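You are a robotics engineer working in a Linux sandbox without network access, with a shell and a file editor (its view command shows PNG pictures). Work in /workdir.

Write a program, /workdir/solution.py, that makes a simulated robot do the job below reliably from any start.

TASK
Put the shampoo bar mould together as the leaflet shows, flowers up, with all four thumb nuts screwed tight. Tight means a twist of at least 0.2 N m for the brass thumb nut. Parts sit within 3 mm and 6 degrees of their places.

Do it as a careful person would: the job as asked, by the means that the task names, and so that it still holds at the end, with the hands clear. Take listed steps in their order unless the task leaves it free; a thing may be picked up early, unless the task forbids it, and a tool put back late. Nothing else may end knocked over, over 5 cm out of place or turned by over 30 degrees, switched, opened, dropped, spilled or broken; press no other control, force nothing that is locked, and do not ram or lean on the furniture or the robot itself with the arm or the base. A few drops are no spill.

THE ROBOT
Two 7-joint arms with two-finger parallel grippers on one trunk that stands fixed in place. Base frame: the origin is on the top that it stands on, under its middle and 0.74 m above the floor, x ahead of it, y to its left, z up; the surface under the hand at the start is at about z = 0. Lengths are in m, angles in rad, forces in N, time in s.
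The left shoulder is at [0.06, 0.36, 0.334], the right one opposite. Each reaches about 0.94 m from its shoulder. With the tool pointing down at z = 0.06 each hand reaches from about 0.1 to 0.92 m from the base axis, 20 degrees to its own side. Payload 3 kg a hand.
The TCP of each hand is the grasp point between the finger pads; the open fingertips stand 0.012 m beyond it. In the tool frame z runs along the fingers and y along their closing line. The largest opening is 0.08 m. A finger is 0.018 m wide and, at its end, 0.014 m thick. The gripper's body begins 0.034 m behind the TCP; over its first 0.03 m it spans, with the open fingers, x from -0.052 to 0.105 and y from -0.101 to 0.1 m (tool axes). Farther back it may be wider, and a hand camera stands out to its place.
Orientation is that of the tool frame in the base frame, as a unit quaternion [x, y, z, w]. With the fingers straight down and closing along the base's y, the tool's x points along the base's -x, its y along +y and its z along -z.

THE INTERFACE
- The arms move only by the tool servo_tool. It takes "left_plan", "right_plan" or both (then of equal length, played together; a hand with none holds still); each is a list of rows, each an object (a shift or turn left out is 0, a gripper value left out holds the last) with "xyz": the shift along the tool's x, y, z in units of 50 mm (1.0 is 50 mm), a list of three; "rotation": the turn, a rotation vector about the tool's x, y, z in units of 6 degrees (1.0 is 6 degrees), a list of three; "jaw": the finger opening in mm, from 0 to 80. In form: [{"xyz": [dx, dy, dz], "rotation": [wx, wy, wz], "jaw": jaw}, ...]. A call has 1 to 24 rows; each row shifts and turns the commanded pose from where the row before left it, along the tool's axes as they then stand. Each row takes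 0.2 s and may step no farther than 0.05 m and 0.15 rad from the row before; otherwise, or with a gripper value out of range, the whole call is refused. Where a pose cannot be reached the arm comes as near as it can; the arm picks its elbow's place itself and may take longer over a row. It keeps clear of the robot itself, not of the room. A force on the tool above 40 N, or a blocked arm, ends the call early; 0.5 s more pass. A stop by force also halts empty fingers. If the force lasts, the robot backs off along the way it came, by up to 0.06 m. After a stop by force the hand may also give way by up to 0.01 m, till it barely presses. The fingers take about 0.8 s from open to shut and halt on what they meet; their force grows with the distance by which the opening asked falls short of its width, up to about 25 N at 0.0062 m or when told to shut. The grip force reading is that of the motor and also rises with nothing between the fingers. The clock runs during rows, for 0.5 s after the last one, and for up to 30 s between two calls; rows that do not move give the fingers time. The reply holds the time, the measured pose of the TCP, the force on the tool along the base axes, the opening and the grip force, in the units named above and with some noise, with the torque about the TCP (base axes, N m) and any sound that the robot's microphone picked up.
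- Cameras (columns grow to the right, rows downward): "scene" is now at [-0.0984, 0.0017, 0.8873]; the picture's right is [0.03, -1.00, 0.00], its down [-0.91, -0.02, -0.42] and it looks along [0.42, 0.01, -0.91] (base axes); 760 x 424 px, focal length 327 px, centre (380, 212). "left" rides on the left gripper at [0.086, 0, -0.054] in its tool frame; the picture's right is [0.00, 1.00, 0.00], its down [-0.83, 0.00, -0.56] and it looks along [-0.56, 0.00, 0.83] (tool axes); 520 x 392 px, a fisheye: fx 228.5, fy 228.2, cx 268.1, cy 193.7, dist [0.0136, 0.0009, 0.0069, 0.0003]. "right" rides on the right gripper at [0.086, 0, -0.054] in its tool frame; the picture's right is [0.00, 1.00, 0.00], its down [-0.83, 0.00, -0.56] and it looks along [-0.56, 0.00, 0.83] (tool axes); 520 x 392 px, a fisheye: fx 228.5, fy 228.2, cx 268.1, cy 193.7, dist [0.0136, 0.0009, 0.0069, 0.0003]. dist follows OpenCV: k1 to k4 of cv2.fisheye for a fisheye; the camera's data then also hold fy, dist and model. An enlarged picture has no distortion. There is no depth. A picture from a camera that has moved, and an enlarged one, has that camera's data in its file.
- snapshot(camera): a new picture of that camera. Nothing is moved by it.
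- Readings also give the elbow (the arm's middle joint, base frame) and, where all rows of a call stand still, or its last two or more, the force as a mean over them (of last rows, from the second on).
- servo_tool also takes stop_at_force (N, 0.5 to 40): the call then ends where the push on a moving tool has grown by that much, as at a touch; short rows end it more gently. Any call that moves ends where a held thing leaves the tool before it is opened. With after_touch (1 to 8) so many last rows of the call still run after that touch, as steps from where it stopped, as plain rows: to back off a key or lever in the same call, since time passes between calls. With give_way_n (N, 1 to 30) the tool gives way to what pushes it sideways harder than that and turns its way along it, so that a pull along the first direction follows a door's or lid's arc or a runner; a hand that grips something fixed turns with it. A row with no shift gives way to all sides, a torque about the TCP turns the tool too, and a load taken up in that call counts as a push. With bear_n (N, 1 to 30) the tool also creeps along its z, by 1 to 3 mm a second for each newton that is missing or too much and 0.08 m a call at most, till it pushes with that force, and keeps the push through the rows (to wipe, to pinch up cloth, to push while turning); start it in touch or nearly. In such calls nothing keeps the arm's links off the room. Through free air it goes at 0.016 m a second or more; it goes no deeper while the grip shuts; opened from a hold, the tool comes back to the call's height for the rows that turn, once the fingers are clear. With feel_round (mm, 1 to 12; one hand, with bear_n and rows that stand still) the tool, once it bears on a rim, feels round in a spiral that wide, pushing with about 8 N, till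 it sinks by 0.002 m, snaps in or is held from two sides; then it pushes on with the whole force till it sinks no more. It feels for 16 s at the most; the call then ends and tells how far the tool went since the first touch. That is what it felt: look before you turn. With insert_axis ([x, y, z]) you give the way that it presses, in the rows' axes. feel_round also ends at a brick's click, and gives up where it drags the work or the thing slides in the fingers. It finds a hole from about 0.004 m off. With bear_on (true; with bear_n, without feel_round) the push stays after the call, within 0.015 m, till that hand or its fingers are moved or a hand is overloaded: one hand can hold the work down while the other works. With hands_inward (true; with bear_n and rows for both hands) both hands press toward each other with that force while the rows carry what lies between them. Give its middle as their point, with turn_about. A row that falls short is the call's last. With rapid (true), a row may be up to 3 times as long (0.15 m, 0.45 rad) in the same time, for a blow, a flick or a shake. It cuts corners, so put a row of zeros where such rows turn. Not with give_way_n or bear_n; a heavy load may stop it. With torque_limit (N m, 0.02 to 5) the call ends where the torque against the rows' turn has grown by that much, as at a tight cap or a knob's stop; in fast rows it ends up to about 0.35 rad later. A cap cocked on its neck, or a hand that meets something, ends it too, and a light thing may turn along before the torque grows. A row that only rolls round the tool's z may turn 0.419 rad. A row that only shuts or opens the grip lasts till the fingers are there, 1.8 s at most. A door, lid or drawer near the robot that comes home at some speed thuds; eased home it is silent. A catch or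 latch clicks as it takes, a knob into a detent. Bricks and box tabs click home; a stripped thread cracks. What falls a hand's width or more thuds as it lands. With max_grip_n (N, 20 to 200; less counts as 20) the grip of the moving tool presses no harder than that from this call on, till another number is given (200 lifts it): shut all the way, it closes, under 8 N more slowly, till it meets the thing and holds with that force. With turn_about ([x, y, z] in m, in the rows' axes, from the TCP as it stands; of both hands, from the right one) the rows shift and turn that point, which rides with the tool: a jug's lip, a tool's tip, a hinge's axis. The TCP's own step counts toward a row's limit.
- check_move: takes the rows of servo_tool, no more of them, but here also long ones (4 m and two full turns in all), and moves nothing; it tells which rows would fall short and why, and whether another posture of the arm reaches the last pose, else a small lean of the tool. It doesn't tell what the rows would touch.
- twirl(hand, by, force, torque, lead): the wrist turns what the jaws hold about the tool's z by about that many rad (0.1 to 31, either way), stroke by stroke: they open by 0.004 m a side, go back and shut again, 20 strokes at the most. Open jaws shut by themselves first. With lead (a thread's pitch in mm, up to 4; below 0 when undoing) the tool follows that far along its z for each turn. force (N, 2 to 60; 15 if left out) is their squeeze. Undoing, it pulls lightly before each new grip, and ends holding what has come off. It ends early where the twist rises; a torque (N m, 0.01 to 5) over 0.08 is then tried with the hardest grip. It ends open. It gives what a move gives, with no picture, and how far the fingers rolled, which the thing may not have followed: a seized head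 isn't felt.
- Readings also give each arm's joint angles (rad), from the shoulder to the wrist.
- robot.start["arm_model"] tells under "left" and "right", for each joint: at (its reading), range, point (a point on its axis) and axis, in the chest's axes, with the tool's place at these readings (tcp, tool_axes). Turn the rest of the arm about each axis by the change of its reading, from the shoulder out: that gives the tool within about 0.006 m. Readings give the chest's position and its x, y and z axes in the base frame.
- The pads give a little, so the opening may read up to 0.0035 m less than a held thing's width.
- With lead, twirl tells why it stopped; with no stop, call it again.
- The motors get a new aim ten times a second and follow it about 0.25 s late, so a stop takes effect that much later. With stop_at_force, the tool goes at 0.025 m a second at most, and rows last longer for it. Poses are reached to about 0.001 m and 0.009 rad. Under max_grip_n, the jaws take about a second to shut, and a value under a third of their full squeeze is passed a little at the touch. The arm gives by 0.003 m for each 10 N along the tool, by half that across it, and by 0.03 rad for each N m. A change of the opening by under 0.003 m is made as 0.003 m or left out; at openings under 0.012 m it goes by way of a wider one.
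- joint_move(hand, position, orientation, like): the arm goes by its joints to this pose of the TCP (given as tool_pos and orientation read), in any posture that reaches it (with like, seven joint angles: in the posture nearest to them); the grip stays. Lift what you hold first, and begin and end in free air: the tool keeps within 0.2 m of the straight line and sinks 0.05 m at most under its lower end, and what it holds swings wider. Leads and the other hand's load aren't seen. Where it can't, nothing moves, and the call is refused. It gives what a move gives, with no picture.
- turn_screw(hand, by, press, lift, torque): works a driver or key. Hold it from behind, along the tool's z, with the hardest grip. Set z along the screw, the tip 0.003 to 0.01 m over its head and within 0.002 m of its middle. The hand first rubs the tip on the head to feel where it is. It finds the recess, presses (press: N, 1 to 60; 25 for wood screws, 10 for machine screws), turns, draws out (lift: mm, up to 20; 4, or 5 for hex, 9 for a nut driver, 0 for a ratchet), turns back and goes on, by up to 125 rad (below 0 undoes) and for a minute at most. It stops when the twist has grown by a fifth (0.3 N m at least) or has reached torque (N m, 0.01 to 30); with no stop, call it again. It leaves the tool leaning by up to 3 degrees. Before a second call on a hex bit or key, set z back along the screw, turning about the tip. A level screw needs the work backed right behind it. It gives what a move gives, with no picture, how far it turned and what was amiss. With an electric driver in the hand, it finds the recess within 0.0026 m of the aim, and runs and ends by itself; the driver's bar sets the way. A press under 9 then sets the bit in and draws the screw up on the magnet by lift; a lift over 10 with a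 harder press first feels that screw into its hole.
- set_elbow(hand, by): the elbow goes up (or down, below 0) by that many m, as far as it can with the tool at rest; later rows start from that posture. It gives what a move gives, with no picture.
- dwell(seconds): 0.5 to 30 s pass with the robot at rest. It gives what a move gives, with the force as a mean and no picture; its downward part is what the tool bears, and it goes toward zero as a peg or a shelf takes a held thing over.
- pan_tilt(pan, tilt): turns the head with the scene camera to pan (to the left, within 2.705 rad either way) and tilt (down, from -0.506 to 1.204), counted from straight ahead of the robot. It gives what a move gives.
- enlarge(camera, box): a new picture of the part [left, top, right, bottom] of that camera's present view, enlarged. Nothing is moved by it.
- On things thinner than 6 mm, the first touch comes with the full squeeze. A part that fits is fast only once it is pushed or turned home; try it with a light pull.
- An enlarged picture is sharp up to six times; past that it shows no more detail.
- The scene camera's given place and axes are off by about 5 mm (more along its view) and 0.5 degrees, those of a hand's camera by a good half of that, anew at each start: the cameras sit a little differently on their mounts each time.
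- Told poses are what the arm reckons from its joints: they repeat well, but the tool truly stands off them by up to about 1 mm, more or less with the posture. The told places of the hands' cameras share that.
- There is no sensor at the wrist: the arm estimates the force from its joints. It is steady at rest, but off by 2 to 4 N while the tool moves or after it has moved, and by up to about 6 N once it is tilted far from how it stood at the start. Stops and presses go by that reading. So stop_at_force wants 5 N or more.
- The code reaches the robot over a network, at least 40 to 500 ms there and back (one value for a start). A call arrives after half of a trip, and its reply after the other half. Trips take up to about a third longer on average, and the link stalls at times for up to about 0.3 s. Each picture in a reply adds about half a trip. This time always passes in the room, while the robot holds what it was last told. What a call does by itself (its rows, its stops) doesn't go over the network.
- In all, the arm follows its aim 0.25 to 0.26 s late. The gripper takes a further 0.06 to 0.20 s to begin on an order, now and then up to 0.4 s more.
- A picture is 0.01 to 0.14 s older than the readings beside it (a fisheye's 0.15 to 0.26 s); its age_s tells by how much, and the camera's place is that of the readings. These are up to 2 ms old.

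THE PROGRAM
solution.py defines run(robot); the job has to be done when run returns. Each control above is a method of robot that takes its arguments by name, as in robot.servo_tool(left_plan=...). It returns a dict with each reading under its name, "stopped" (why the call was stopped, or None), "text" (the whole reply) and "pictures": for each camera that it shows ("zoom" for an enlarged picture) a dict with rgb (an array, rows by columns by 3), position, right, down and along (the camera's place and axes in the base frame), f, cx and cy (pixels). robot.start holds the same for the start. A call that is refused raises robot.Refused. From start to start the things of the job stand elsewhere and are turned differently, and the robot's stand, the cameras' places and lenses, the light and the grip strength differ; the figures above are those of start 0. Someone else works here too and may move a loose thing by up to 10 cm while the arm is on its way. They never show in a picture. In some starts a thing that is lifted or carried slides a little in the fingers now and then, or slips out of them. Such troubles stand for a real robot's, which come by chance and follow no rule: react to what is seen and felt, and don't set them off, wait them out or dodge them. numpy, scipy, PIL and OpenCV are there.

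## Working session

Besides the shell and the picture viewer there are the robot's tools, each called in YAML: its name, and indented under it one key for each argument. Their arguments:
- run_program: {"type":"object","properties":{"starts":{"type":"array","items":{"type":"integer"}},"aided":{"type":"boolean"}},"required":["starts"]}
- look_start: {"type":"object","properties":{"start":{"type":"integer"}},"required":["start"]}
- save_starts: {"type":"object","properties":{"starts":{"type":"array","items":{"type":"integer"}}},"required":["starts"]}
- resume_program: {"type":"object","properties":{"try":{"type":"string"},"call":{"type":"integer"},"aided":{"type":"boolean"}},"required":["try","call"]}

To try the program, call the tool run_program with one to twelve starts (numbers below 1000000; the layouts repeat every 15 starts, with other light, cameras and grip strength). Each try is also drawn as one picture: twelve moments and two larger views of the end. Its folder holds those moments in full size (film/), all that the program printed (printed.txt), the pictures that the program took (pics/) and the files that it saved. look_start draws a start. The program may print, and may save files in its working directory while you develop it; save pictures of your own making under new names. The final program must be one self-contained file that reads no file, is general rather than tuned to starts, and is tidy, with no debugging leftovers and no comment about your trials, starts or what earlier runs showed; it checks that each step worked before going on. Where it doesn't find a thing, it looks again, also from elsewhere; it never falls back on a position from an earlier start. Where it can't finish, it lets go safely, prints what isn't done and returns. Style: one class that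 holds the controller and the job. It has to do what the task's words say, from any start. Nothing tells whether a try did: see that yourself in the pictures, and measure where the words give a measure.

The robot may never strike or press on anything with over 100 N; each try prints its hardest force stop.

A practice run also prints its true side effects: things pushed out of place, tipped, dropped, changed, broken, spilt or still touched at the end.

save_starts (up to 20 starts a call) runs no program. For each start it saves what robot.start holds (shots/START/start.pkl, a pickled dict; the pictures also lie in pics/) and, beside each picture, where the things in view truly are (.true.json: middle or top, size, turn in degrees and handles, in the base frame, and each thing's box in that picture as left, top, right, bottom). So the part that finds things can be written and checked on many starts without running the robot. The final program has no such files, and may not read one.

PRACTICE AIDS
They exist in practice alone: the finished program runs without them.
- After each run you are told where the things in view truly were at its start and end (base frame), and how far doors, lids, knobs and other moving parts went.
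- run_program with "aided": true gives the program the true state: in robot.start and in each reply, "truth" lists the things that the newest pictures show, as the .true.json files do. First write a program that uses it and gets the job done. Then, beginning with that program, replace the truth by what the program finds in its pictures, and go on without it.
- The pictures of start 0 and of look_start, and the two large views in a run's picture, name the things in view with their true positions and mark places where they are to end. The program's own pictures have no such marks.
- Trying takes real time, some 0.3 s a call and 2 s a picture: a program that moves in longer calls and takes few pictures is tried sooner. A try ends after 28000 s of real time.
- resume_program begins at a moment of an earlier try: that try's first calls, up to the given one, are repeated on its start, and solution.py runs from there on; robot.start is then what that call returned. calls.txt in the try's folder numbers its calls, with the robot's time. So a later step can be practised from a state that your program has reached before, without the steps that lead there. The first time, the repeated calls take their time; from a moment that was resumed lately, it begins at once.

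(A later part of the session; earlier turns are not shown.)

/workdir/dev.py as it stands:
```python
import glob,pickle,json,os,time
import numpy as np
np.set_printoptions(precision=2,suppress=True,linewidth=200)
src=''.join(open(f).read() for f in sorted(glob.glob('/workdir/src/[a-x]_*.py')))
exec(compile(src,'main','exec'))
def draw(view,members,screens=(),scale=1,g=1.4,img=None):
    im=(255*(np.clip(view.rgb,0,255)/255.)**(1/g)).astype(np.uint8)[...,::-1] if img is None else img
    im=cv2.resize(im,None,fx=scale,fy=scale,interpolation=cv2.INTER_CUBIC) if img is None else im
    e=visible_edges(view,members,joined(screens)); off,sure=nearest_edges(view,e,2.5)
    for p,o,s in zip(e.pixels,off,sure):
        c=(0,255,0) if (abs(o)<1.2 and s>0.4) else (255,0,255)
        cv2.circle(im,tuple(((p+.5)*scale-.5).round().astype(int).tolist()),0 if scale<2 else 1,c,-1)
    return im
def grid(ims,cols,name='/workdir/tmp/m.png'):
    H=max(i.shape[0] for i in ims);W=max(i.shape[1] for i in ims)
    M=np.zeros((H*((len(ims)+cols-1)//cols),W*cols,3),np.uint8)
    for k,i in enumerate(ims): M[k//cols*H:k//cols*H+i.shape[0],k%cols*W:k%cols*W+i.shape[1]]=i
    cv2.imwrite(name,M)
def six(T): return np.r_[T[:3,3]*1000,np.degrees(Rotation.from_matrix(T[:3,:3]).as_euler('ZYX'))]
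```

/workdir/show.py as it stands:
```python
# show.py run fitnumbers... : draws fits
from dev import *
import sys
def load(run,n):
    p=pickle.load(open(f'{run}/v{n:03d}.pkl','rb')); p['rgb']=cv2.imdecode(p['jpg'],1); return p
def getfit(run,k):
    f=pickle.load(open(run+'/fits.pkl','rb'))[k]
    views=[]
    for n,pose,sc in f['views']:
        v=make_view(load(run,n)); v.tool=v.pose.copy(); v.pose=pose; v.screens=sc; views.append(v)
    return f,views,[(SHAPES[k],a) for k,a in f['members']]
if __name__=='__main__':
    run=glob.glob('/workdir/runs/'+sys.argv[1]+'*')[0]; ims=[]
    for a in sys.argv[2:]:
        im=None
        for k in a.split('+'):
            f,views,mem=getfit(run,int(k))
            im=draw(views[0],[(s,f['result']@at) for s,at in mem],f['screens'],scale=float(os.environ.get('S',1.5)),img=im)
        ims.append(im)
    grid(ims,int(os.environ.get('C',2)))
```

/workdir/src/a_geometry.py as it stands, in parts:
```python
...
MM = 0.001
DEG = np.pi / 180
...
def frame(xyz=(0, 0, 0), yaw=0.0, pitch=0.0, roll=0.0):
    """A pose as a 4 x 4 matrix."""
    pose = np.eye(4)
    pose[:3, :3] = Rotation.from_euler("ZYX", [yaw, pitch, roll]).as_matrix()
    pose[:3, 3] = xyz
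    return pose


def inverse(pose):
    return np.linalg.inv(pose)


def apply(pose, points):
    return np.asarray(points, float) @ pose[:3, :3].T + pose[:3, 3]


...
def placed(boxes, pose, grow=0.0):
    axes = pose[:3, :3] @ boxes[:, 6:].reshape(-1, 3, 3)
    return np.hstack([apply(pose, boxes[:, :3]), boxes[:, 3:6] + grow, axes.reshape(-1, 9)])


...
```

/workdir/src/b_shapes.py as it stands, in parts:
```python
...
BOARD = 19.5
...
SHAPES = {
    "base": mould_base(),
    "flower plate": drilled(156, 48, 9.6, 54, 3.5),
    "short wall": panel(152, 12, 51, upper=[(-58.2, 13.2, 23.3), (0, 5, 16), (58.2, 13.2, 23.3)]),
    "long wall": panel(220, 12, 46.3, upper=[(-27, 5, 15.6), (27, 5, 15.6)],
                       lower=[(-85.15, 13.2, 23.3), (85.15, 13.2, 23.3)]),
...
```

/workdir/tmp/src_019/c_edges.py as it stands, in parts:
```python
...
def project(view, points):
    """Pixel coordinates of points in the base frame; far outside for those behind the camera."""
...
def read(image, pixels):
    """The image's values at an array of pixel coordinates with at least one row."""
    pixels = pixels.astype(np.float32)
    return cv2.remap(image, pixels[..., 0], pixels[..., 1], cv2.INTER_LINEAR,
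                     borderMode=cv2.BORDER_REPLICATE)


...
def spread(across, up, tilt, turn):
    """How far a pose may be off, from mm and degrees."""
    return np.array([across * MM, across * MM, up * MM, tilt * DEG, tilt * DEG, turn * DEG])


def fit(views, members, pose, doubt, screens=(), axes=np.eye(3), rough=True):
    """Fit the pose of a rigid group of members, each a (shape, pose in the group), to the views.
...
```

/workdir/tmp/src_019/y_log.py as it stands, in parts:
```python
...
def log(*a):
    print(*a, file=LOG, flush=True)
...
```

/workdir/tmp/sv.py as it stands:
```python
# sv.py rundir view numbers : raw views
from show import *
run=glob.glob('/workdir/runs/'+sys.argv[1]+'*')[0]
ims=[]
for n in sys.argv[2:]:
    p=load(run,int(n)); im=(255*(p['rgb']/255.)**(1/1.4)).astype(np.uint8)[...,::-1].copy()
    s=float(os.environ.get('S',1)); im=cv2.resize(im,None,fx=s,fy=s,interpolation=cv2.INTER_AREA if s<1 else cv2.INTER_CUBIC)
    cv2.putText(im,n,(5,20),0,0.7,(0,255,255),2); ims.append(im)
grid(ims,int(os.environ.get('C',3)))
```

```bash
cd /workdir; export PYTHONPATH=$PYTHONPATH:.:tmp; python - <<'E'
from show import *
run='/workdir/runs/022_start161'
ims=[]
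for n,k in ((117,365),(122,371),(123,372),(124,375),(125,378),(130,393)):
    f,views,mem=getfit(run,k)
    v=views[0]
    c=project(v,apply(f['result'],[0,0,0.007])[None])[0]
    p=load(run,n); im=(255*(p['rgb']/255.)**(1/1.4)).astype(np.uint8)[...,::-1].copy()
    x,y=int(c[0]),int(c[1])
    crop=cv2.resize(im[max(y-50,0):y+50,x-55:x+55],None,fx=4,fy=4,interpolation=cv2.INTER_CUBIC)
    cv2.putText(crop,str(n),(5,20),0,0.7,(0,255,255),2); ims.append(crop)
grid(ims,3)
E
```

```text
(no output)
```

View /workdir/tmp/m.png

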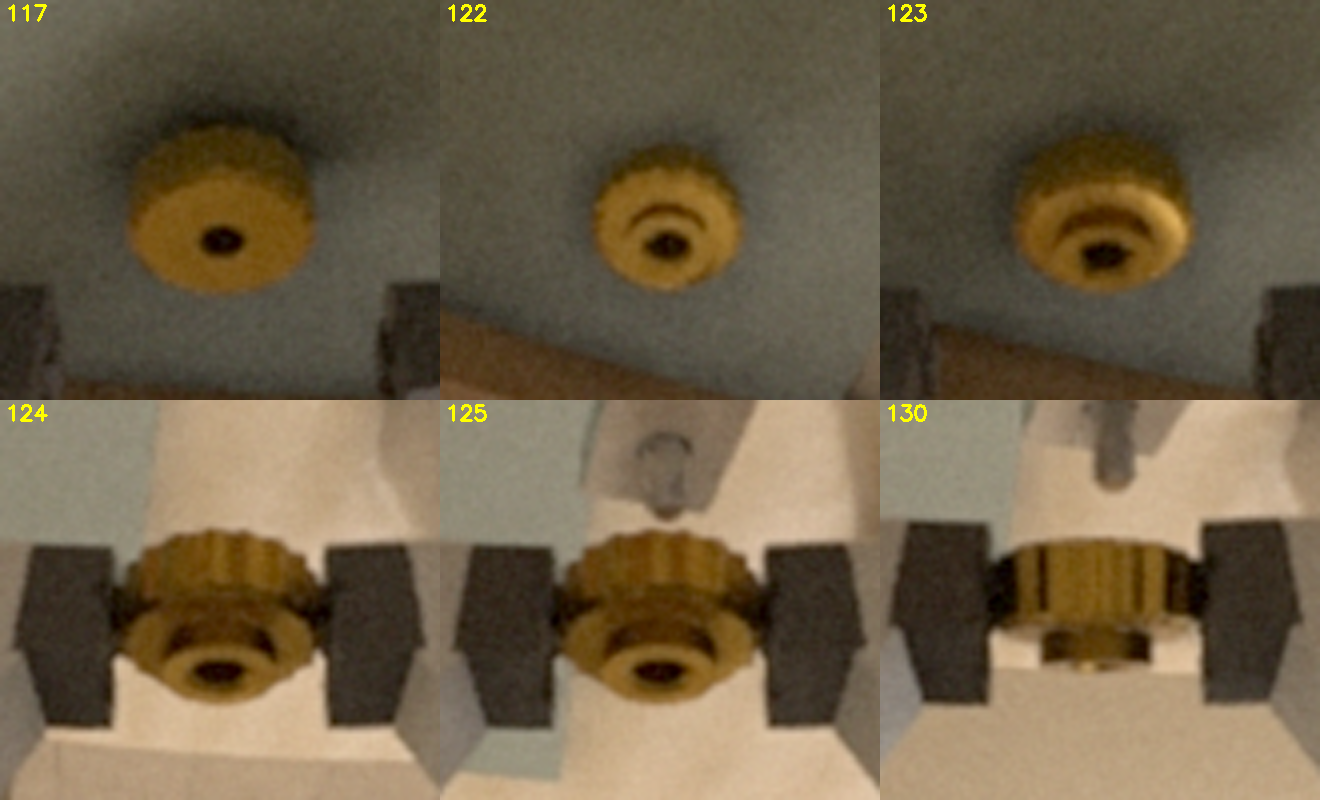

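```bash
cd /workdir; export PYTHONPATH=$PYTHONPATH:.:tmp; python - <<'E'
from show import *
run='/workdir/runs/022_start163'
for n in (54,55,57,59):
    t=load(run,n)['truth']
    b=[x for x in t if 'base' in x['name']][0]
    B=frame(b['centre'],b['yaw']*DEG)
    print(n,b)
    for x in t:
        if any(k in x['name'] for k in ('plate','wall','long div')):
            print('  ',x['name'],(apply(inverse(B),x['centre'])*1000).round(1),x['yaw'],x['tilt'],x.get('foot_top_z'),x.get('size'))
E
S=1.25 C=2 python tmp/sv.py 022_start163 54 55 57 63
```

```text
54 {'name': 'mould base', 'centre': [0.314, 0.12, 0.053], 'size': [0.236, 0.19, 0.09], 'yaw': -26.0, 'tilt': 0, 'foot_top_z': [0.008, 0.098]}
   flower plate [ -0.3 -26.8 -20. ] -27.0 0 [0.028, 0.038] [0.156, 0.048, 0.01]
   short wall [-85.    0.8  -4. ] 63.0 0 [0.023, 0.074] [0.152, 0.012, 0.051]
   long wall [ 0.6 58.1 -2. ] -26.0 0 [0.028, 0.075] [0.22, 0.012, 0.046]
   flower plate [  0.3  26.8 -20. ] 154.0 0 [0.028, 0.038] [0.156, 0.048, 0.01]
   short wall [85.9 -0.4 -4. ] -116.0 0 [0.023, 0.074] [0.152, 0.012, 0.051]
   long wall [ -1.  -57.2  -2. ] 153.0 0 [0.028, 0.075] [0.22, 0.012, 0.046]
   long divider [ 0.  0. 49.] -26.0 1 [0.079, 0.126] [0.182, 0.004, 0.046]
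55 {'name': 'mould base', 'centre': [0.314, 0.12, 0.053], 'size': [0.236, 0.19, 0.09], 'yaw': -26.0, 'tilt': 0, 'foot_top_z': [0.008, 0.098]}
   flower plate [ -0.3 -26.8 -20. ] -26.0 0 [0.028, 0.038] [0.156, 0.048, 0.01]
   short wall [-85.    0.8  -4. ] 64.0 0 [0.023, 0.074] [0.152, 0.012, 0.051]
   long wall [ 1.5 58.6 -2. ] -26.0 0 [0.028, 0.075] [0.22, 0.012, 0.046]
   flower plate [  0.3  26.8 -20. ] 154.0 0 [0.028, 0.038] [0.156, 0.048, 0.01]
   short wall [85.9 -0.4 -4. ] -116.0 2 [0.023, 0.074] [0.152, 0.012, 0.051]
   long wall [  0.3 -57.7  -2. ] 154.0 0 [0.028, 0.075] [0.22, 0.012, 0.046]
   long divider [ 2.2 -0.   8. ] -26.0 1 [0.037, 0.084] [0.182, 0.004, 0.046]
57 {'name': 'mould base', 'centre': [0.314, 0.12, 0.053], 'size': [0.236, 0.19, 0.09], 'yaw': -26.0, 'tilt': 0, 'foot_top_z': [0.008, 0.098]}
   flower plate [ -0.3 -26.8 -20. ] -26.0 0 [0.028, 0.038] [0.156, 0.048, 0.01]
   short wall [-84.5  -0.1  -4. ] 64.0 0 [0.023, 0.074] [0.152, 0.012, 0.051]
   long wall [ 1.5 58.6 -2. ] -26.0 0 [0.028, 0.075] [0.22, 0.012, 0.046]
   flower plate [  0.3  26.8 -20. ] 154.0 0 [0.028, 0.038] [0.156, 0.048, 0.01]
   short wall [85.  -0.8 -4. ] -116.0 0 [0.023, 0.074] [0.152, 0.012, 0.051]
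   long wall [  0.3 -57.7  -2. ] 154.0 0 [0.028, 0.075] [0.22, 0.012, 0.046]
   long divider [ 1.3 -0.5  8. ] -26.0 1 [0.038, 0.084] [0.182, 0.004, 0.046]
59 {'name': 'mould base', 'centre': [0.314, 0.12, 0.053], 'size': [0.236, 0.19, 0.09], 'yaw': -26.0, 'tilt': 0, 'foot_top_z': [0.008, 0.098]}
   flower plate [ -0.3 -26.8 -20. ] -26.0 0 [0.028, 0.038] [0.156, 0.048, 0.01]
   short wall [-84.1   1.3  -4. ] 64.0 0 [0.023, 0.074] [0.152, 0.012, 0.051]
   long wall [ 1.5 58.6 -2. ] -26.0 0 [0.028, 0.075] [0.22, 0.012, 0.046]
   flower plate [  0.3  26.8 -20. ] 154.0 0 [0.028, 0.038] [0.156, 0.048, 0.01]
   short wall [85.9 -0.4 -4. ] -116.0 2 [0.023, 0.074] [0.152, 0.012, 0.051]
   long wall [  0.3 -57.7  -2. ] 154.0 0 [0.028, 0.075] [0.22, 0.012, 0.046]
   long divider [1.8 0.9 8. ] -26.0 1 [0.038, 0.084] [0.182, 0.004, 0.046]
```

View /workdir/tmp/m.png

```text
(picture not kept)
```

```bash
cd /workdir; export PYTHONPATH=$PYTHONPATH:.:tmp; cat > tmp/slips.py <<'E'
import glob,re,pickle,os
for run in sorted(glob.glob('runs/0*')):
    if not os.path.exists(run+'/log.txt'): continue
    L=open(run+'/log.txt').read().split('\n'); kind=None
    for i,l in enumerate(L):
        if l.startswith('TAKE'): kind=l[5:].split(' [')[0]
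        if 'left the tool' in l and 'STOP' in l:
            m=re.match(r'\s+(\d+) \S+ (\w+) \w \[([^\]]*)\]',l)
            if not m: continue
            pos=[float(x) for x in m.group(3).split()][:3]
            v=next((re.search(r' v(\d+)',x).group(1) for x in L[i:] if x.strip().startswith('fit#')),None)
            tr=None
            if v and os.path.exists(f'{run}/v{int(v):03d}.pkl'):
                t=pickle.load(open(f'{run}/v{int(v):03d}.pkl','rb')).get('truth') or []
                tr=[([round(c*1000) for c in x['centre']],x['tilt']) for x in t if kind and kind in x['name']]
            print(run[5:],m.group(1),m.group(2),kind,[round(p) for p in pos],tr)
E
python tmp/slips.py | cut -c1-220
```

```text
Traceback (most recent call last):
  File "/workdir/tmp/slips.py", line 11, in <module>
    v=next((re.search(r' v(\d+)',x).group(1) for x in L[i:] if x.strip().startswith('fit#')),None)
  File "/workdir/tmp/slips.py", line 11, in <genexpr>
    v=next((re.search(r' v(\d+)',x).group(1) for x in L[i:] if x.strip().startswith('fit#')),None)
            ^^^^^^^^^^^^^^^^^^^^^^^^^^^^^
AttributeError: 'NoneType' object has no attribute 'group'
```

```bash
cd /workdir; export PYTHONPATH=$PYTHONPATH:.:tmp; sed -i "s/v=next((re.search(r' v(\\\\d+)',x).group(1) for x in L\[i:\] if x.strip().startswith('fit#')),None)/v=next((re.search(r' v(\\\\d+)',x).group(1) for x in L[i:] if x.strip().startswith('fit#') and re.search(r' v(\\\\d+)',x)),None)/" tmp/slips.py; python tmp/slips.py | cut -c1-200
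```

```text
013_start13 44 servo flower plate [428, -148, 41] None
018_start124 69 servo flower plate [514, -162, 85] [([317, 70, 33], 0), ([478, -158, 13], 0)]
018_start126 60 joint flower plate [388, -4, 242] [([284, 98, 33], 0), ([465, -6, 13], 0)]
019_start135 64 joint flower plate [366, 42, 232] [([301, 78, 33], 0), ([395, 47, 38], 14)]
019_start144 207 servo long divider [487, 124, 118] [([493, 113, 31], 0)]
019_start149 38 joint flower plate [357, 72, 211] [([359, 64, 33], 0), ([428, -148, 13], 0)]
019_start149 83 servo flower plate [329, 106, 62] [([359, 64, 33], 0), ([329, 106, 40], 7)]
022_start150 167 joint long wall [363, 272, 211] [([293, 48, 51], 0), ([367, 311, 14], 90)]
022_start156 253 servo clamp bar [308, -190, 85] [([436, 521, 10], 25), ([310, -163, 14], 0)]
022_start157 37 servo flower plate [429, -71, 208] [([428, -70, 13], 0), ([428, -148, 13], 0)]
022_start157 77 joint flower plate [397, -81, 235] [([282, 74, 33], 0), ([393, -72, 13], 0)]
022_start157 159 servo long wall [370, 326, 207] [([368, 280, 31], 0), ([370, 325, 31], 0)]
022_start157 804 servo thumb nut [317, 51, 100] [([195, 293, 91], 1), ([136, 153, 90], 1), ([379, 216, 95], 1), ([321, 76, 94], 1)]
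022_start159 58 servo flower plate [428, -145, 85] [([317, 89, 33], 0), ([428, -150, 13], 0)]
022_start159 567 servo thumb nut [140, -193, 210] [([213, 188, 93], 0), ([63, -120, 7], 0), ([183, -289, 7], 0), ([216, 36, 93], 0)]
022_start160 504 servo thumb nut [238, 210, 83] [([256, -91, 94], 0), ([411, 107, 93], 0), ([238, 210, 15], 0), ([259, 109, 93], 0)]
022_start161 96 joint flower plate [425, -37, 228] [([297, 99, 33], 0), ([432, -12, 13], 0)]
022_start161 290 servo clamp bar [486, 495, 41] [([470, 501, 14], 0), ([317, -153, 14], 0)]
022_start161 389 servo thumb nut [300, -28, 83] [([268, -6, 15], 180), ([192, -100, 7], 0), ([190, 63, 95], 1), ([200, -165, 7], 0)]
```

```bash
cd /workdir; export PYTHONPATH=$PYTHONPATH:.:tmp; cat > tmp/ins.py <<'E'
import glob,re,sys
import numpy as np
pref=sys.argv[1]; want=sys.argv[2]
for run in sorted(glob.glob('runs/'+pref+'*')):
    if len(run.split('_'))<2: continue
    L=open(run+'/log.txt').read().split('\n'); kind=None; out=[]
    for i,l in enumerate(L):
        if l.startswith('TAKE'):
            kind=l[5:].split(' [')[0]
            if want in kind:
                g=[float(x) for x in re.search(r'goal \[([^\]]*)\]',l).group(1).split()]
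                gr=[float(x) for x in re.search(r'grip \[([^\]]*)\]',l).group(1).split()]
                out.append('\n   %s off %.0f lvl %.0f roll %s:'%(kind[:7],gr[0],gr[2],re.search(r'roll (\S+)',l).group(1)))
        if kind and want in kind:
            if "'stop_at_force': 9" in l or "'stop_at_force': 12" in l or 'bear_n' in l:
                z=[float(x) for x in re.search(r'\[([^\]]*)\]',l).group(1).split()]
                out.append('%.1f%s'%(z[2]-g[2]-gr[2],'b' if 'bear_n' in l else '!' if 'STOP' in l else ''))
            if l.startswith('MISHAP'): out.append('<'+l[7:].split(' [')[0][-18:]+'>')
            if l.strip().startswith('proud'): out.append('p'+l.split()[1])
        if l.startswith('DONE'): kind=None
    print(run[5:],' '.join(out))
E
python tmp/ins.py 022 divider;  python tmp/ins.py 019 "long div"
```

```text
022_start150 
022_start152 
   long di off 0 lvl 50 roll 6: 10.0! 10.0! 9.7! 9.7! 9.3! <ider doesn't go in> 
   long di off -27 lvl 40 roll 0: -1.0 p1.2 
   short d off 27 lvl 29 roll 0: -0.5 p-0.0 
   short d off 27 lvl 29 roll 0: -0.3 p1.0
022_start155 
   long di off 0 lvl 46 roll -9: 10.1! 10.4! 0.2! p1.4 
   short d off -27 lvl 29 roll 0: -0.2 p2.9 p-0.1 
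   short d off -27 lvl 29 roll 0: -0.1 p1.6
022_start156 
   long di off 0 lvl 50 roll -9: 0.7 p1.1 
   short d off -27 lvl 29 roll 0: -0.6 p1.5 
   short d off 27 lvl 29 roll 0: -1.1 p0.5
022_start157 
   long di off 14 lvl 46 roll 9: 5.8! p-0.1 
   short d off 27 lvl 29 roll 0: 0.6! p0.8 
   short d off -27 lvl 29 roll 0: -0.9 p4.4 p1.0
022_start158 
   long di off 0 lvl 50 roll -6: 0.7 p1.2 
   short d off -27 lvl 29 roll 0: 11.2! 23.7! 8.1! 25.2! 18.9! <ider doesn't go in> 25.2! 25.0! 36.1! 24.2! 23.9! <ider doesn't go in> 
   short d off -27 lvl 29 roll 0: 26.5! 9.1! 0.2 p0.9 
   short d off -27 lvl 35 roll 0: 0.4! p1.6
022_start159 
   long di off 0 lvl 50 roll -6: 11.0! 10.5! 10.6! 10.4! 10.0! <ider doesn't go in> 9.3! 9.7! 13.1! 13.1! 9.1! <ider doesn't go in> 
   long di off 14 lvl 40 roll 0: 1.0! p1.8 
   short d off -27 lvl 29 roll 0: -0.5 p0.8 
   short d off 27 lvl 29 roll 0: 12.0 p-0.3
022_start160 
   long di off 0 lvl 46 roll -9: 
   long di off 0 lvl 50 roll -6: 0.4 p1.4 
   short d off -27 lvl 29 roll 0: 0.0 p3.4 p3.8 
   short d off -27 lvl 29 roll 0: -0.6 p-0.1
022_start161 
   long di off 0 lvl 50 roll -9: 1.6 p1.2 
   short d off -27 lvl 29 roll 0: -0.4 p5.3 p5.2 
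   short d off 27 lvl 29 roll 0: -0.5 p5.4 p5.6
022_start162 
   long di off 0 lvl 50 roll -6: 0.7 p1.0 
   short d off -27 lvl 29 roll 0: 15.4! 15.7! 0.6! p-0.3 
   short d off 27 lvl 29 roll 0: -1.0 p0.4
022_start163 
   long di off 0 lvl 50 roll -6: 11.5! 11.7! 11.5! 11.4! 15.9! <ider doesn't go in> 27.1! 35.9! 23.7! 23.8! 36.3! <ider doesn't go in> 
   long di off -14 lvl 40 roll 0: <tted as it is held> 
   long di off -14 lvl 40 roll 0: <tted as it is held> 
   long di off -14 lvl 40 roll 0: 26.5! <tted as it is held> <tted as it is held>
022_start164 
   long di off 27 lvl 50 roll 6: 0.2 p1.3 
   short d off 27 lvl 29 roll 0: -1.0 p0.7 
   short d off 27 lvl 29 roll 0: -0.6 p1.1
019_start135 
019_start136 
   long di off 0 lvl 46 roll 9: 0.8 p0.7
019_start138 
   long di off -42 lvl 46 roll -9: 10.5! 11.1! 0.8 p2.9 p2.6 p1.9
019_start139 
   long di off -14 lvl 50 roll -6: 0.1 p1.0
019_start141 
   long di off 0 lvl 50 roll -9: 10.0! 10.1! 10.4! 10.0! 9.8! <ider doesn't go in> -0.1! p5.1 p2.9 p2.8
019_start143 
   long di off 0 lvl 50 roll -6: 0.2 p3.3 p4.1 p2.8
019_start144 
   long di off 14 lvl 50 roll -6: <held up on its way> 
   long di off 0 lvl 50 roll 6: 0.6 p1.7
019_start149 
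```

```bash
cd /workdir; export PYTHONPATH=$PYTHONPATH:.:tmp; cat > tmp/gap.py <<'E'
from show import *
import re
for run in sorted(glob.glob('/workdir/runs/022*')+glob.glob('/workdir/runs/019*')):
    L=open(run+'/log.txt').read().split('\n')
    i=next((i for i,l in enumerate(L) if l.startswith('TAKE long divider')),None)
    if i is None: continue
    ks=[int(re.search(r'fit#(\d+)',l).group(1)) for l in L[:i] if 'measure_base' in l]
    out=[]
    for k in (ks[-1],ks[-2],ks[-5]):
        f,views,mem=getfit(run,k); B=f['result']
        scr=[placed(s.boxes,B@a) for s,a in mem[3:]]+list(f['screens'])
        r=[]
        for y in (-27,27):
            P=B@frame([0,y*MM,BOARD*MM])
            g=fit(views,[(SHAPES['flower plate'],np.eye(4))],P,spread(1,0.3,0.1,0.7),scr,B[:3,:3],rough=False)
            e=apply(inverse(B)@g.pose,[[-0.078,-np.sign(y)*0.024,0],[0.078,-np.sign(y)*0.024,0]])[:,1]*1000
            r.append(e)
        out.append('%5.1f..%4.1f %5.1f..%4.1f'%(r[0][0],r[1][0],r[0][1],r[1][1]))
    print(run[-12:],' | '.join(out))
E
python tmp/gap.py
```

```text
019_start136  -3.1.. 2.9  -3.4.. 3.0 |  -2.9.. 3.0  -3.1.. 3.2 |  -2.8.. 2.8  -2.8.. 3.0
019_start138  -2.2.. 2.9  -2.6.. 2.4 |  -3.0.. 2.5  -2.9.. 2.5 |  -1.8.. 2.6  -2.5.. 2.5
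019_start139  -3.5.. 2.3  -2.7.. 2.9 |  -3.5.. 2.4  -3.1.. 3.1 |  -3.0.. 2.4  -2.9.. 3.2
019_start141  -2.5.. 2.3  -2.0.. 2.3 |  -3.0.. 2.4  -2.8.. 2.1 |  -2.1.. 2.3  -1.9.. 2.5
019_start143  -2.7.. 2.5  -3.0.. 2.7 |  -3.1.. 2.7  -3.0.. 2.9 |  -2.5.. 2.6  -3.2.. 2.7
019_start144  -3.3.. 2.9  -3.3.. 2.8 |  -3.3.. 2.9  -3.0.. 3.2 |  -3.3.. 2.8  -3.0.. 2.9
022_start152  -2.3.. 2.9  -2.4.. 2.8 |  -2.7.. 3.0  -2.8.. 2.8 |  -2.9.. 2.6  -2.4.. 2.6
022_start155  -2.5.. 2.3  -2.3.. 2.5 |  -2.9.. 2.8  -3.1.. 2.6 |  -2.2.. 2.6  -2.3.. 2.5
022_start156  -2.4.. 2.8  -2.7.. 3.0 |  -2.7.. 3.1  -3.2.. 2.7 |  -2.9.. 2.7  -3.2.. 2.9
022_start157  -3.1.. 3.4  -3.0.. 3.1 |  -3.2.. 3.0  -3.2.. 2.5 |  -2.9.. 2.7  -2.9.. 2.1
022_start158  -2.9.. 2.5  -1.9.. 2.1 |  -3.3.. 2.5  -2.4.. 2.6 |  -2.7.. 2.4  -2.2.. 2.4
022_start159  -2.5.. 2.4  -2.3.. 2.6 |  -3.0.. 2.3  -2.8.. 3.0 |  -2.3.. 2.5  -2.4.. 3.1
022_start160  -3.1.. 2.9  -3.2.. 2.5 |  -3.2.. 3.1  -3.2.. 3.1 |  -2.9.. 2.9  -2.9.. 2.9
022_start161  -2.4.. 2.6  -2.2.. 2.8 |  -3.3.. 2.8  -2.9.. 2.6 |  -4.0.. 2.6  -4.0.. 2.9
022_start162  -3.1.. 2.6  -3.0.. 2.4 |  -3.0.. 2.9  -3.0.. 2.7 |  -2.7.. 3.2  -2.9.. 2.6
022_start163  -2.8.. 1.6  -2.5.. 2.0 |  -3.0.. 2.0  -3.2.. 1.8 |  -2.0.. 1.9  -2.5.. 2.2
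022_start164  -2.9.. 2.7  -2.6.. 2.7 |  -3.1.. 2.8  -3.2.. 2.8 |  -2.1.. 2.6  -2.8.. 3.2
```

```bash
cd /workdir; awk '/^  207 /,/^  226 /' runs/022_start163/log.txt | grep -v measure_base | sed 's/STOP stopped.*/STOP/; s/measure_held long divider//' | cut -c1-200; echo; awk '/^TAKE short divider/,/^MISHAP/' runs/022_start158/log.txt | head -64 | grep -v "measure_base\|measure_loose" | sed 's/STOP stopped.*/STOP/; s/measure_held short divider//' | cut -c1-200
```

```text
  207 353.6s joint l [314.5 120.  209.9 153.8  -1.   -0.2] w 2.9 F [ 1.9 -0.2  0.3] T [-0.04, 0.04, 0.17]  
    fit#199 v68  [313.8 120.9 160.2 -26.1   1.    0.2] d [-0.2 -0.3 -0.  -0.1 -0.  -0. ] sup 0.79 sure 0.72 n 88 truth-est [-0.1  0.3 -3. ] yaw 0.1 tilt 0
    fit#200 v68  [314.8 120.3 156.6 -26.1  -0.6   0.1] d [ 1.  -0.2  3.5 -0.2  1.5 -0.1] sup 0.85 sure 0.82 n 90 truth-est [-0.5  0.6  0.5] yaw 0.1 tilt 0
  209 356.1s servo l [313.2 119.9 129.4 153.8  -0.4  -0. ] w 2.9 F [ 0.6 -0.7  0.8] T [-0.07, 0.14, 0.15]  
    fit#202 v69  [315.4 119.   79.6 -26.1   0.3  -0.2] d [ 2.7 -0.2 -0.  -0.2  0.  -0.1] sup 0.83 sure 0.58 n 92 truth-est [-2.5  2.  -2.5] yaw 0.1 tilt 1
    fit#203 v69  [315.6 118.9  78.7 -26.1  -0.7  -0.2] d [ 2.9 -0.2  0.9 -0.2  1.  -0. ] sup 0.86 sure 0.61 n 90 truth-est [-2.4  1.9 -1.6] yaw 0.1 tilt 1
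  211 358.0s servo l [311.5 120.4 126.2 153.8  -0.4  -0. ] w 2.9 F [ 1.7 -0.6  0.5] T [0.05, 0.18, 0.11]  
  212 360.3s servo l [312.7 120.  103.9 153.7  -0.6  -0.1] w 2.9 F [2.6 0.1 1.4] T [0.02, 0.3, 0.16] {'stop_at_force': 9} STOP
    fit#205 v70  [311.8 120.6  53.8 -26.    0.9  -0.2] d [-0.5 -0.1  0.3 -0.3 -0.3 -0.4] sup 0.85 sure 0.79 n 95 truth-est [-1.2  1.5 -1.7] yaw -0.0 tilt 5
    fit#206 v70  [312.  120.5  52.3 -25.9   3.1  -0.3] d [-0.3 -0.1  1.8 -0.3 -2.5 -0.5] sup 0.88 sure 0.75 n 93 truth-est [-2.2  1.9 -0.2] yaw -0.1 tilt 5
  214 362.6s servo l [311.4 121.3 130.  153.7  -0.1  -0.3] w 2.9 F [1.1 0.2 1. ] T [-0.1, 0.04, -0.06]  
  215 363.8s servo l [314.5 119.4 129.4 153.2  -0.1  -0.3] w 2.9 F [ 1.9 -0.4  1.2] T [-0.05, 0.19, 0.03]  
    fit#208 v71  [314.  120.1  79.3 -26.5   0.5   0. ] d [-0.7 -0.2  0.3 -0.3 -0.4 -0.4] sup 0.86 sure 0.79 n 95 truth-est [-1.2  1.  -2.2] yaw 0.5 tilt 5
    fit#209 v71  [314.1 120.   74.5 -26.4   0.5  -0.1] d [-0.5 -0.1  5.1 -0.4 -0.4 -0.4] sup 0.91 sure 0.89 n 95 truth-est [-1.3  1.   2.6] yaw 0.4 tilt 5
  217 365.7s servo l [315.4 119.9 127.1 153.    0.1  -1.9] w 2.9 F [ 1.8 -0.1  1. ] T [-0.11, 0.09, 0.05]  
  218 367.6s servo l [315.5 119.2 112.7 153.    0.   -1.9] w 3.1 F [ 1.1 -0.6  0.6] T [-0.01, 0.07, 0.09] {'stop_at_force': 9} STOP
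    fit#211 v72  [315.2 121.7  63.  -26.3  -0.    1.7] d [-1.4 -0.5 -0.1 -0.2 -0.  -0.6] sup 0.81 sure 0.78 n 91 truth-est [-2.9  2.9 -2.9] yaw 0.3 tilt 12
    fit#212 v72  [315.  121.7  64.7 -26.2   1.6   1.7] d [-1.6 -0.5 -1.8 -0.2 -1.6 -0.6] sup 0.81 sure 0.67 n 88 truth-est [-3.2  3.2 -4.6] yaw 0.2 tilt 12
  220 369.7s servo l [314.9 119.4 130.4 153.    0.   -1.9] w 3.1 F [ 1.4 -0.1  0.2] T [-0.05, 0.15, -0.03]  
  221 371.0s servo l [315.1 118.7 130.  153.1  -0.1  -0.1] w 3.1 F [1.7 0.5 0.6] T [-0.12, 0.17, 0.04]  
    fit#214 v73  [313.8 119.9  80.1 -26.2   0.4   0. ] d [-1.5 -0.4  0.1 -0.1 -0.2 -0.7] sup 0.78 sure 0.71 n 93 truth-est [-2.9  3.2 -3. ] yaw 0.2 tilt 11
    fit#215 v73  [312.6 120.5  82.2 -26.2   3.6  -0. ] d [-2.9 -0.4 -1.9 -0.1 -3.4 -0.7] sup 0.74 sure 0.64 n 93 truth-est [-2.9  3.1 -5. ] yaw 0.2 tilt 11
  223 372.8s servo l [314.4 118.4 127.4 152.9   0.    1.1] w 3.1 F [1.1 0.2 0.9] T [-0.13, 0.03, 0.12]  
  224 375.3s servo l [314.5 118.4 100.5 153.    0.3   1.2] w 3.1 F [1.  0.1 0.7] T [-0.05, 0.1, 0.12] {'stop_at_force': 9} STOP
    fit#217 v74  [314.3 117.6  50.6 -26.4  -0.2  -1.4] d [-0.1 -0.2  0.1 -0.2 -0.1 -0.6] sup 0.78 sure 0.63 n 93 truth-est [-2.5  2.8 -2.5] yaw 0.4 tilt 8
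    fit#218 v74  [313.1 118.2  49.2 -26.4   0.5  -1.4] d [-1.5 -0.3  1.5 -0.3 -0.8 -0.6] sup 0.83 sure 0.77 n 94 truth-est [-1.5  2.3 -1.1] yaw 0.4 tilt 8
  226 377.6s servo l [314.  119.5 130.2 153.   -0.    1.4] w 3.1 F [1.6 0.2 1.7] T [-0.15, 0.23, 0.0]  

TAKE short divider [ 427.9 -305.     8.1   -0.1   -0.    -0.5] left grip [-27.   0.  29.   0.   0.   0.] roll 0 cost 2.6 open 18/18 drop 0.0 goal [332.4  37.8  38.5 180.    0.1   0. ]
  179 259.0s servo l [333.   11.3 210.8 -90.    0.    0.3] w 18.2 F [ 1.4 -0.3 -0.4] T [-0.06, 0.02, -0.01]  
  180 262.4s joint l [ 400.8 -304.1  210.    -0.2   -0.1   -0.5] w 18.2 F [ 0.5 -0.3  1.7] T [-0.05, -0.02, 0.13]  
  181 263.8s servo l [ 400.7 -304.4   97.2   -0.3   -0.    -0.5] w 26.2 F [ 1.  -0.6  0.4] T [-0.07, -0.04, 0.02]  
  183 266.1s servo l [ 400.5 -305.2   62.1   -0.3   -0.1   -0.5] w 18.2 F [ 1.9 -0.1  0.2] T [-0.13, 0.11, 0.07]  
  185 268.1s servo l [ 400.7 -305.4   37.9   -0.3   -0.1   -1. ] w 18.2 F [ 2.1 -0.9 -0.5] T [-0.02, 0.22, 0.04] {'stop_at_force': 8} 
  186 269.4s servo l [ 400.8 -304.9   37.8    0.     0.    -0.8] w 4.1 F [ 1.5  0.1 -0.6] T [0.03, 0.14, 0.15]  
  187 270.8s servo l [ 400.6 -304.6   52.6   -0.1   -0.    -0.8] w 4.1 F [ 0.8 -0.8 -1.2] T [0.06, 0.1, 0.12] {'stop_at_force': 15} 
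  188 271.9s servo l [ 400.3 -304.1   98.    -0.1   -0.    -0.8] w 4.1 F [ 1.5 -0.1  0.2] T [0.03, 0.04, 0.07]  
  189 273.1s servo l [ 400.3 -304.5  210.3   -0.1   -0.    -0.8] w 4.1 F [ 0.8 -0.2 -0.1] T [-0.11, -0.02, 0.0]  
  190 278.5s joint l [359.9  38.1 209.9 180.    0.2   0. ] w 4.1 F [ 1.5 -1.1  1. ] T [0.12, 0.03, 0.06]  
    fit#191 v60  [ 332.9   38.4  180.8 -179.7    0.1   -0. ] d [-0.1 -0.2  0.  -0.1 -0.2 -0.2] sup 0.75 sure 0.56 n 53 truth-est [-0.9 -0.4 -0.3] yaw -0.3 tilt 0
    fit#192 v60  [ 332.    38.4  182.3 -179.7   -1.4   -0. ] d [-1.  -0.3 -1.5 -0.1 -1.6 -0.2] sup 0.81 sure 0.70 n 51 truth-est [-0.4 -0.4 -1.8] yaw -0.3 tilt 0
  192 280.5s servo l [360.   38.1 109.4 180.    0.2   0. ] w 4.1 F [ 0.9 -0.5 -0.2] T [-0.06, -0.02, 0.1]  
    fit#194 v61  [ 335.    38.6   80.3 -179.9    0.1   -0. ] d [ 1.9 -0.4 -0.  -0.1 -0.1 -0. ] sup 0.87 sure 0.72 n 58 truth-est [-2.  -0.6 -0.8] yaw -0.1 tilt 0
    fit#195 v61  [ 334.9   38.6   81.5 -179.9   -0.9   -0. ] d [ 1.8 -0.4 -1.2 -0.1 -1.1 -0.1] sup 0.88 sure 0.73 n 55 truth-est [-2.2 -0.6 -2. ] yaw -0.1 tilt 0
  194 281.8s servo l [357.9  37.9 107.6 180.    0.2   0. ] w 4.1 F [ 1.6 -1.5  0.4] T [0.11, -0.05, 0.11]  
  195 284.2s servo l [ 360.3   37.    78.7 -179.9    0.2    0. ] w 4.1 F [4.1 0.1 1. ] T [-0.05, 0.08, -0.02] {'stop_at_force': 9} STOP
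    fit#197 v62  [ 334.7   37.4   49.6 -179.8    0.3    0. ] d [ 1.2 -0.4 -0.  -0.1 -0.  -0.1] sup 0.94 sure 0.71 n 50 truth-est [-2.6 -0.4  0.9] yaw -0.2 tilt 2
    fit#198 v62  [ 333.5   37.4   51.4 -179.8   -1.9    0. ] d [ 0.  -0.4 -1.8 -0.1 -2.3 -0.1] sup 0.96 sure 0.95 n 49 truth-est [-2.1 -0.4 -0.8] yaw -0.2 tilt 2
  197 286.1s servo l [357.7  38.  109.8 180.    0.1   0. ] w 4.1 F [ 0.4 -0.5  0.2] T [0.15, -0.05, -0.04]  
  198 287.1s servo l [358.7  37.1 110.5 180.    0.2   0. ] w 4.1 F [-1.   0.3  0.2] T [-0.04, -0.11, 0.04]  
    fit#200 v63  [ 334.    37.5   81.4 -179.9    0.2    0. ] d [ 2.2 -0.4 -0.  -0.2 -0.  -0.1] sup 0.88 sure 0.80 n 57 truth-est [-3.  -0.5  1.1] yaw -0.1 tilt 3
    fit#201 v63  [ 331.    37.4   85.4 -179.7   -3.8    0. ] d [-0.7 -0.3 -4.  -0.1 -4.1 -0.2] sup 0.93 sure 0.75 n 50 truth-est [-1.2 -0.4 -2.8] yaw -0.3 tilt 3
  200 288.5s servo l [ 357.    37.   107.1 -179.9    0.2    1.4] w 4.1 F [ 0.4 -0.5  1. ] T [-0.09, -0.05, 0.14]  
  201 290.3s servo l [ 357.6   37.8   91.2 -179.9   -0.3    1.3] w 4.1 F [1.5 0.1 2.7] T [0.06, 0.12, 0.09] {'stop_at_force': 9} STOP
    fit#203 v64  [ 329.5   37.6   62.4 -179.8   -0.1    1.3] d [-1.  -0.4 -0.1 -0.1  0.1 -0.1] sup 0.83 sure 0.53 n 53 truth-est [-0.5 -1.   3.1] yaw -0.2 tilt 8
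    fit#204 v64  [ 328.8   37.6   66.8 -179.9   -6.4    1.3] d [-1.7 -0.3 -4.5 -0.1 -6.1 -0.2] sup 0.94 sure 0.85 n 50 truth-est [-1.8 -1.  -1.2] yaw -0.1 tilt 8
  203 291.8s servo l [ 356.8   37.5  110.1 -179.9   -0.2    1.4] w 4.1 F [ 0.1 -1.4 -0.3] T [0.1, -0.16, 0.12]  
  204 292.9s servo l [ 358.7   38.2  108.8 -180.     6.1    0.1] w 4.1 F [0.  0.8 0.9] T [-0.03, -0.07, 0.1]  
    fit#206 v65  [ 332.8   38.6   81.4 -179.9   -0.2    0.2] d [ 0.  -0.  -0.1 -0.1 -0.1  0.1] sup 0.94 sure 0.92 n 51 truth-est [-1.9 -0.6 -0.9] yaw -0.1 tilt 1
    fit#207 v65  [ 333.    38.6   82.7 -179.9   -0.9    0.2] d [ 0.3 -0.  -1.3 -0.1 -0.8  0.1] sup 0.97 sure 0.94 n 48 truth-est [-2.2 -0.6 -2.2] yaw -0.1 tilt 1
  206 294.2s servo l [359.8  38.7 106.5 179.9   6.1  -1.4] w 4.1 F [ 0.4 -0.9  1.2] T [0.0, -0.03, 0.25]  
  207 296.5s servo l [360.1  37.7  75.6 179.8   6.1  -1.4] w 4.1 F [-0.4  0.3  0. ] T [-0.05, -0.07, 0.05] {'stop_at_force': 9} STOP
    fit#209 v66  [ 334.6   38.8   48.2 -179.9   -0.    -1.4] d [ 0.4 -0.1 -0.  -0.   0.   0.1] sup 0.91 sure 0.69 n 47 truth-est [-2.6 -0.4  0.3] yaw -0.1 tilt 3
    fit#210 v66  [ 333.9   38.8   49.3 -179.8   -1.4   -1.4] d [-0.2 -0.  -1.1  0.  -1.3  0. ] sup 0.93 sure 0.79 n 46 truth-est [-2.3 -0.3 -0.8] yaw -0.2 tilt 3
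  209 298.4s servo l [359.2  38.8 108.7 179.9   6.1  -1.4] w 4.1 F [ 0.7 -1.3 -0.9] T [-0.06, -0.02, 0.0]  
  210 299.5s servo l [358.3  38.1 109.2 180.    6.    0. ] w 4.1 F [0.3 1.  1. ] T [-0.18, -0.02, 0.07]  
    fit#212 v67  [ 332.6   38.6   81.9 -179.9   -0.    -0. ] d [ 0.2 -0.  -0.1 -0.   0.   0.1] sup 0.92 sure 0.75 n 51 truth-est [-2.6 -0.5 -0.4] yaw -0.1 tilt 2
    fit#213 v67  [ 332.9   38.5   83.  -179.9   -0.5    0. ] d [ 0.6 -0.  -1.2 -0.1 -0.4  0.1] sup 0.93 sure 0.76 n 48 truth-est [-3.  -0.5 -1.5] yaw -0.1 tilt 2
  212 300.8s servo l [357.5  39.1 105.2 179.9   6.   -1.4] w 4.1 F [ 0.6 -1.5  0.2] T [0.11, 0.0, 0.14]  
  213 302.4s servo l [357.9  38.   92.7 179.9   6.   -1.4] w 4.1 F [ 0.3 -0.6  0.7] T [-0.08, 0.02, 0.04] {'stop_at_force': 9} STOP
```

```bash
cd /workdir; python tmp/ins.py 022 wall | tr -d '\n' | sed 's/022_/\n/g; s/ off [-0-9]* lvl [0-9]* roll 0//g; s/   */ /g'; echo; python tmp/ins.py 022 plate | tr -d '\n' | sed 's/022_/\n/g; s/ off [-0-9]* lvl [0-9]* roll 0//g; s/   */ /g'; echo;  python tmp/ins.py 022 bar | tr -d '\n' | sed 's/022_/\n/g; s/ off [-0-9]* lvl [0-9]* roll [-0-9]*//g; s/   */ /g'; echo;  python tmp/ins.py 022 nut | tr -d '\n' | sed 's/022_/\n/g; s/ off [-0-9]* lvl [0-9]* roll [-0-9]*//g; s/   */ /g'
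```

```text
start150 short w: 15.2! 14.9! 4.7! 3.1 0.5 p-0.1 short w: 0.1 p-0.2 long wa: 0.8 p0.0 long wa: <held up on its way> < that can be taken> < that can be taken> < that can be taken> < that can be taken> < that can be taken>
start152 short w: -0.2! p0.4 short w: -0.7 p-0.3 long wa: 0.1 p0.2 long wa: -0.2 p-0.1
start155 short w: 13.1! 14.4! 2.1! p-0.0 short w: -0.5 p0.6 long wa: 0.1 p0.8 long wa: 0.9 p1.0
start156 short w: -1.0 p0.2 short w: 0.7! p0.2 long wa: 0.6 p0.7 long wa: -0.2 p0.2
start157 short w: -0.4 p0.1 short w: 0.3 p-0.1 long wa: <held up on its way> long wa: 0.2! p0.8 long wa: 0.1 p-0.3
start158 short w: -0.5 p0.5 short w: 2.0! p0.2 long wa: 0.6 p0.2 long wa: -0.4! p0.5
start159 short w: 0.3 p0.5 short w: -0.6! p0.9 long wa: long wa: 0.6 p0.1 long wa: 0.0 p0.5
start160 short w: 0.4 p-0.3 short w: 0.6 p0.7 long wa: 0.8 p0.4 long wa: 0.3 p0.8
start161 short w: 0.6 p-0.7 short w: -0.3 p1.2 long wa: 1.4 p-0.2 long wa: 0.0 p0.9
start162 short w: 0.3! p-0.1 short w: 3.5! p0.9 long wa: 0.1 p0.3 long wa: -0.5 p0.6
start163 short w: 0.9 p-0.2 short w: 0.4 p0.0 long wa: 0.4 p0.7 long wa: 0.2 p0.6
start164 short w: -0.3 p-0.2 short w: -1.0! p-0.2 long wa: long wa: 0.0 p0.5 long wa: 1.0 p1.0

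start150 flower : 1.1! p1.0 flower : 6.4 p1.8
start152 flower : <isn't where it was> flower : 0.5 p1.2 flower : 7.8 p2.4
start155 flower : 1.0! p1.3 flower : 6.9 p2.0
start156 flower : 0.4! p1.2 flower : 6.0 p1.6
start157 flower : <held up on its way> flower : 0.7! p1.7 flower : <held up on its way> flower : 8.3! 6.0 p2.3
start158 flower : flower : 1.4! p1.4 flower : 6.7 p2.0
start159 flower : 0.5 p1.2 flower : <held up on its way> flower : flower : 5.7 p2.2
start160 flower : 0.8 p1.2 flower : 6.0 p1.9
start161 flower : <isn't where it was> flower : 0.7! p1.2 flower : flower : flower : <held up on its way> flower : 7.3 p2.3
start162 flower : 1.1! p1.2 flower : 5.5 p1.9
start163 flower : 1.0! p1.5 flower : 5.3 p2.3
start164 flower : <isn't where it was> flower : 1.1 p1.9 flower : 7.0 p2.0

start150 
start152 clamp b: -0.0! p0.4 clamp b: 4.8! p0.5
start155 clamp b: -1.5 p-0.3 clamp b: 8.9! p9.6 p0.3
start156 clamp b: <held up on its way> clamp b: 0.5 p-0.8 clamp b: clamp b: 1.8! p0.3
start157 clamp b: -0.1 p-0.5 clamp b: -1.6 p0.6
start158 clamp b: 0.6 p0.7 clamp b: 3.8! p10.1 p0.1
start159 clamp b: 9.2! 2.4! p0.5 clamp b: -0.8 p0.5
start160 clamp b: 3.8! p1.3 clamp b: 10.7! p1.6
start161 clamp b: <held up on its way> clamp b: 9.1! p-0.6 clamp b: 0.0 p3.6 p3.5
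start162 clamp b: -1.3 p0.4 clamp b: 0.8! p2.7 p2.8
start163 
start164 clamp b: 3.7! p0.4 clamp b: clamp b: -0.6! p1.9

start150 
start152 thumb n: 4.9! p6.0 thumb n: 9.1! 5.5! p5.1 thumb n: 4.6! p6.9 thumb n: thumb n: 5.5! p6.3
start155 thumb n: 6.3! p6.0 thumb n: 5.2! p6.6 thumb n: thumb n: 10.6! 6.0b p5.5 thumb n: thumb n: 6.1! p5.4
start156 thumb n: 5.4! p5.7 thumb n: thumb n: 5.4! p6.2 thumb n: 5.4! p6.0 thumb n: 5.1! p6.3
start157 thumb n: thumb n: 5.9! p5.6 thumb n: 11.2! 11.5b 11.6b 11.0b 12.5! 12.4b 6.7b p4.4 thumb n: 10.8! 10.5b 10.5b 10.4b 6.6! p7.0 p7.2 p7.1 thumb n: thumb n: thumb n: thumb n: 10.6! 9.7! 6.2b p7.5 p6.6
start158 thumb n: 5.6! p5.4 thumb n: 5.6! p6.1 thumb n: 9.8! 6.4! p5.6 thumb n: thumb n: thumb n: thumb n: 4.7! p5.7
start159 thumb n: 5.8! p6.0 thumb n: 9.0! p5.3 thumb n: <held up on its way> thumb n: thumb n: 8.9! 4.8! p5.2 thumb n: thumb n: 5.8! p5.9
start160 thumb n: 14.1! p6.1 thumb n: 8.4! 4.8b p5.3 thumb n: thumb n: 9.8! 5.7b p7.8 p7.7 thumb n: thumb n: <held up on its way> thumb n: 5.9! p5.6
start161 thumb n: 4.1! p5.1 thumb n: <held up on its way> thumb n: 11.2! 9.2b 8.1b 8.7b <t seen in the hand> <t seen in the hand> < that can be taken> < that can be taken> < that can be taken>
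start162 thumb n: 17.3! 12.4b p6.7 thumb n: 8.5! p5.8 thumb n: 5.8! p5.4 thumb n: thumb n: 5.7! p6.1
start163 
start164 thumb n: 6.4! p5.7 thumb n: 6.1! p5.8 thumb n: thumb n: thumb n: 5.6! p5.9 thumb n: thumb n: 10.0! 5.8b p6.0
```

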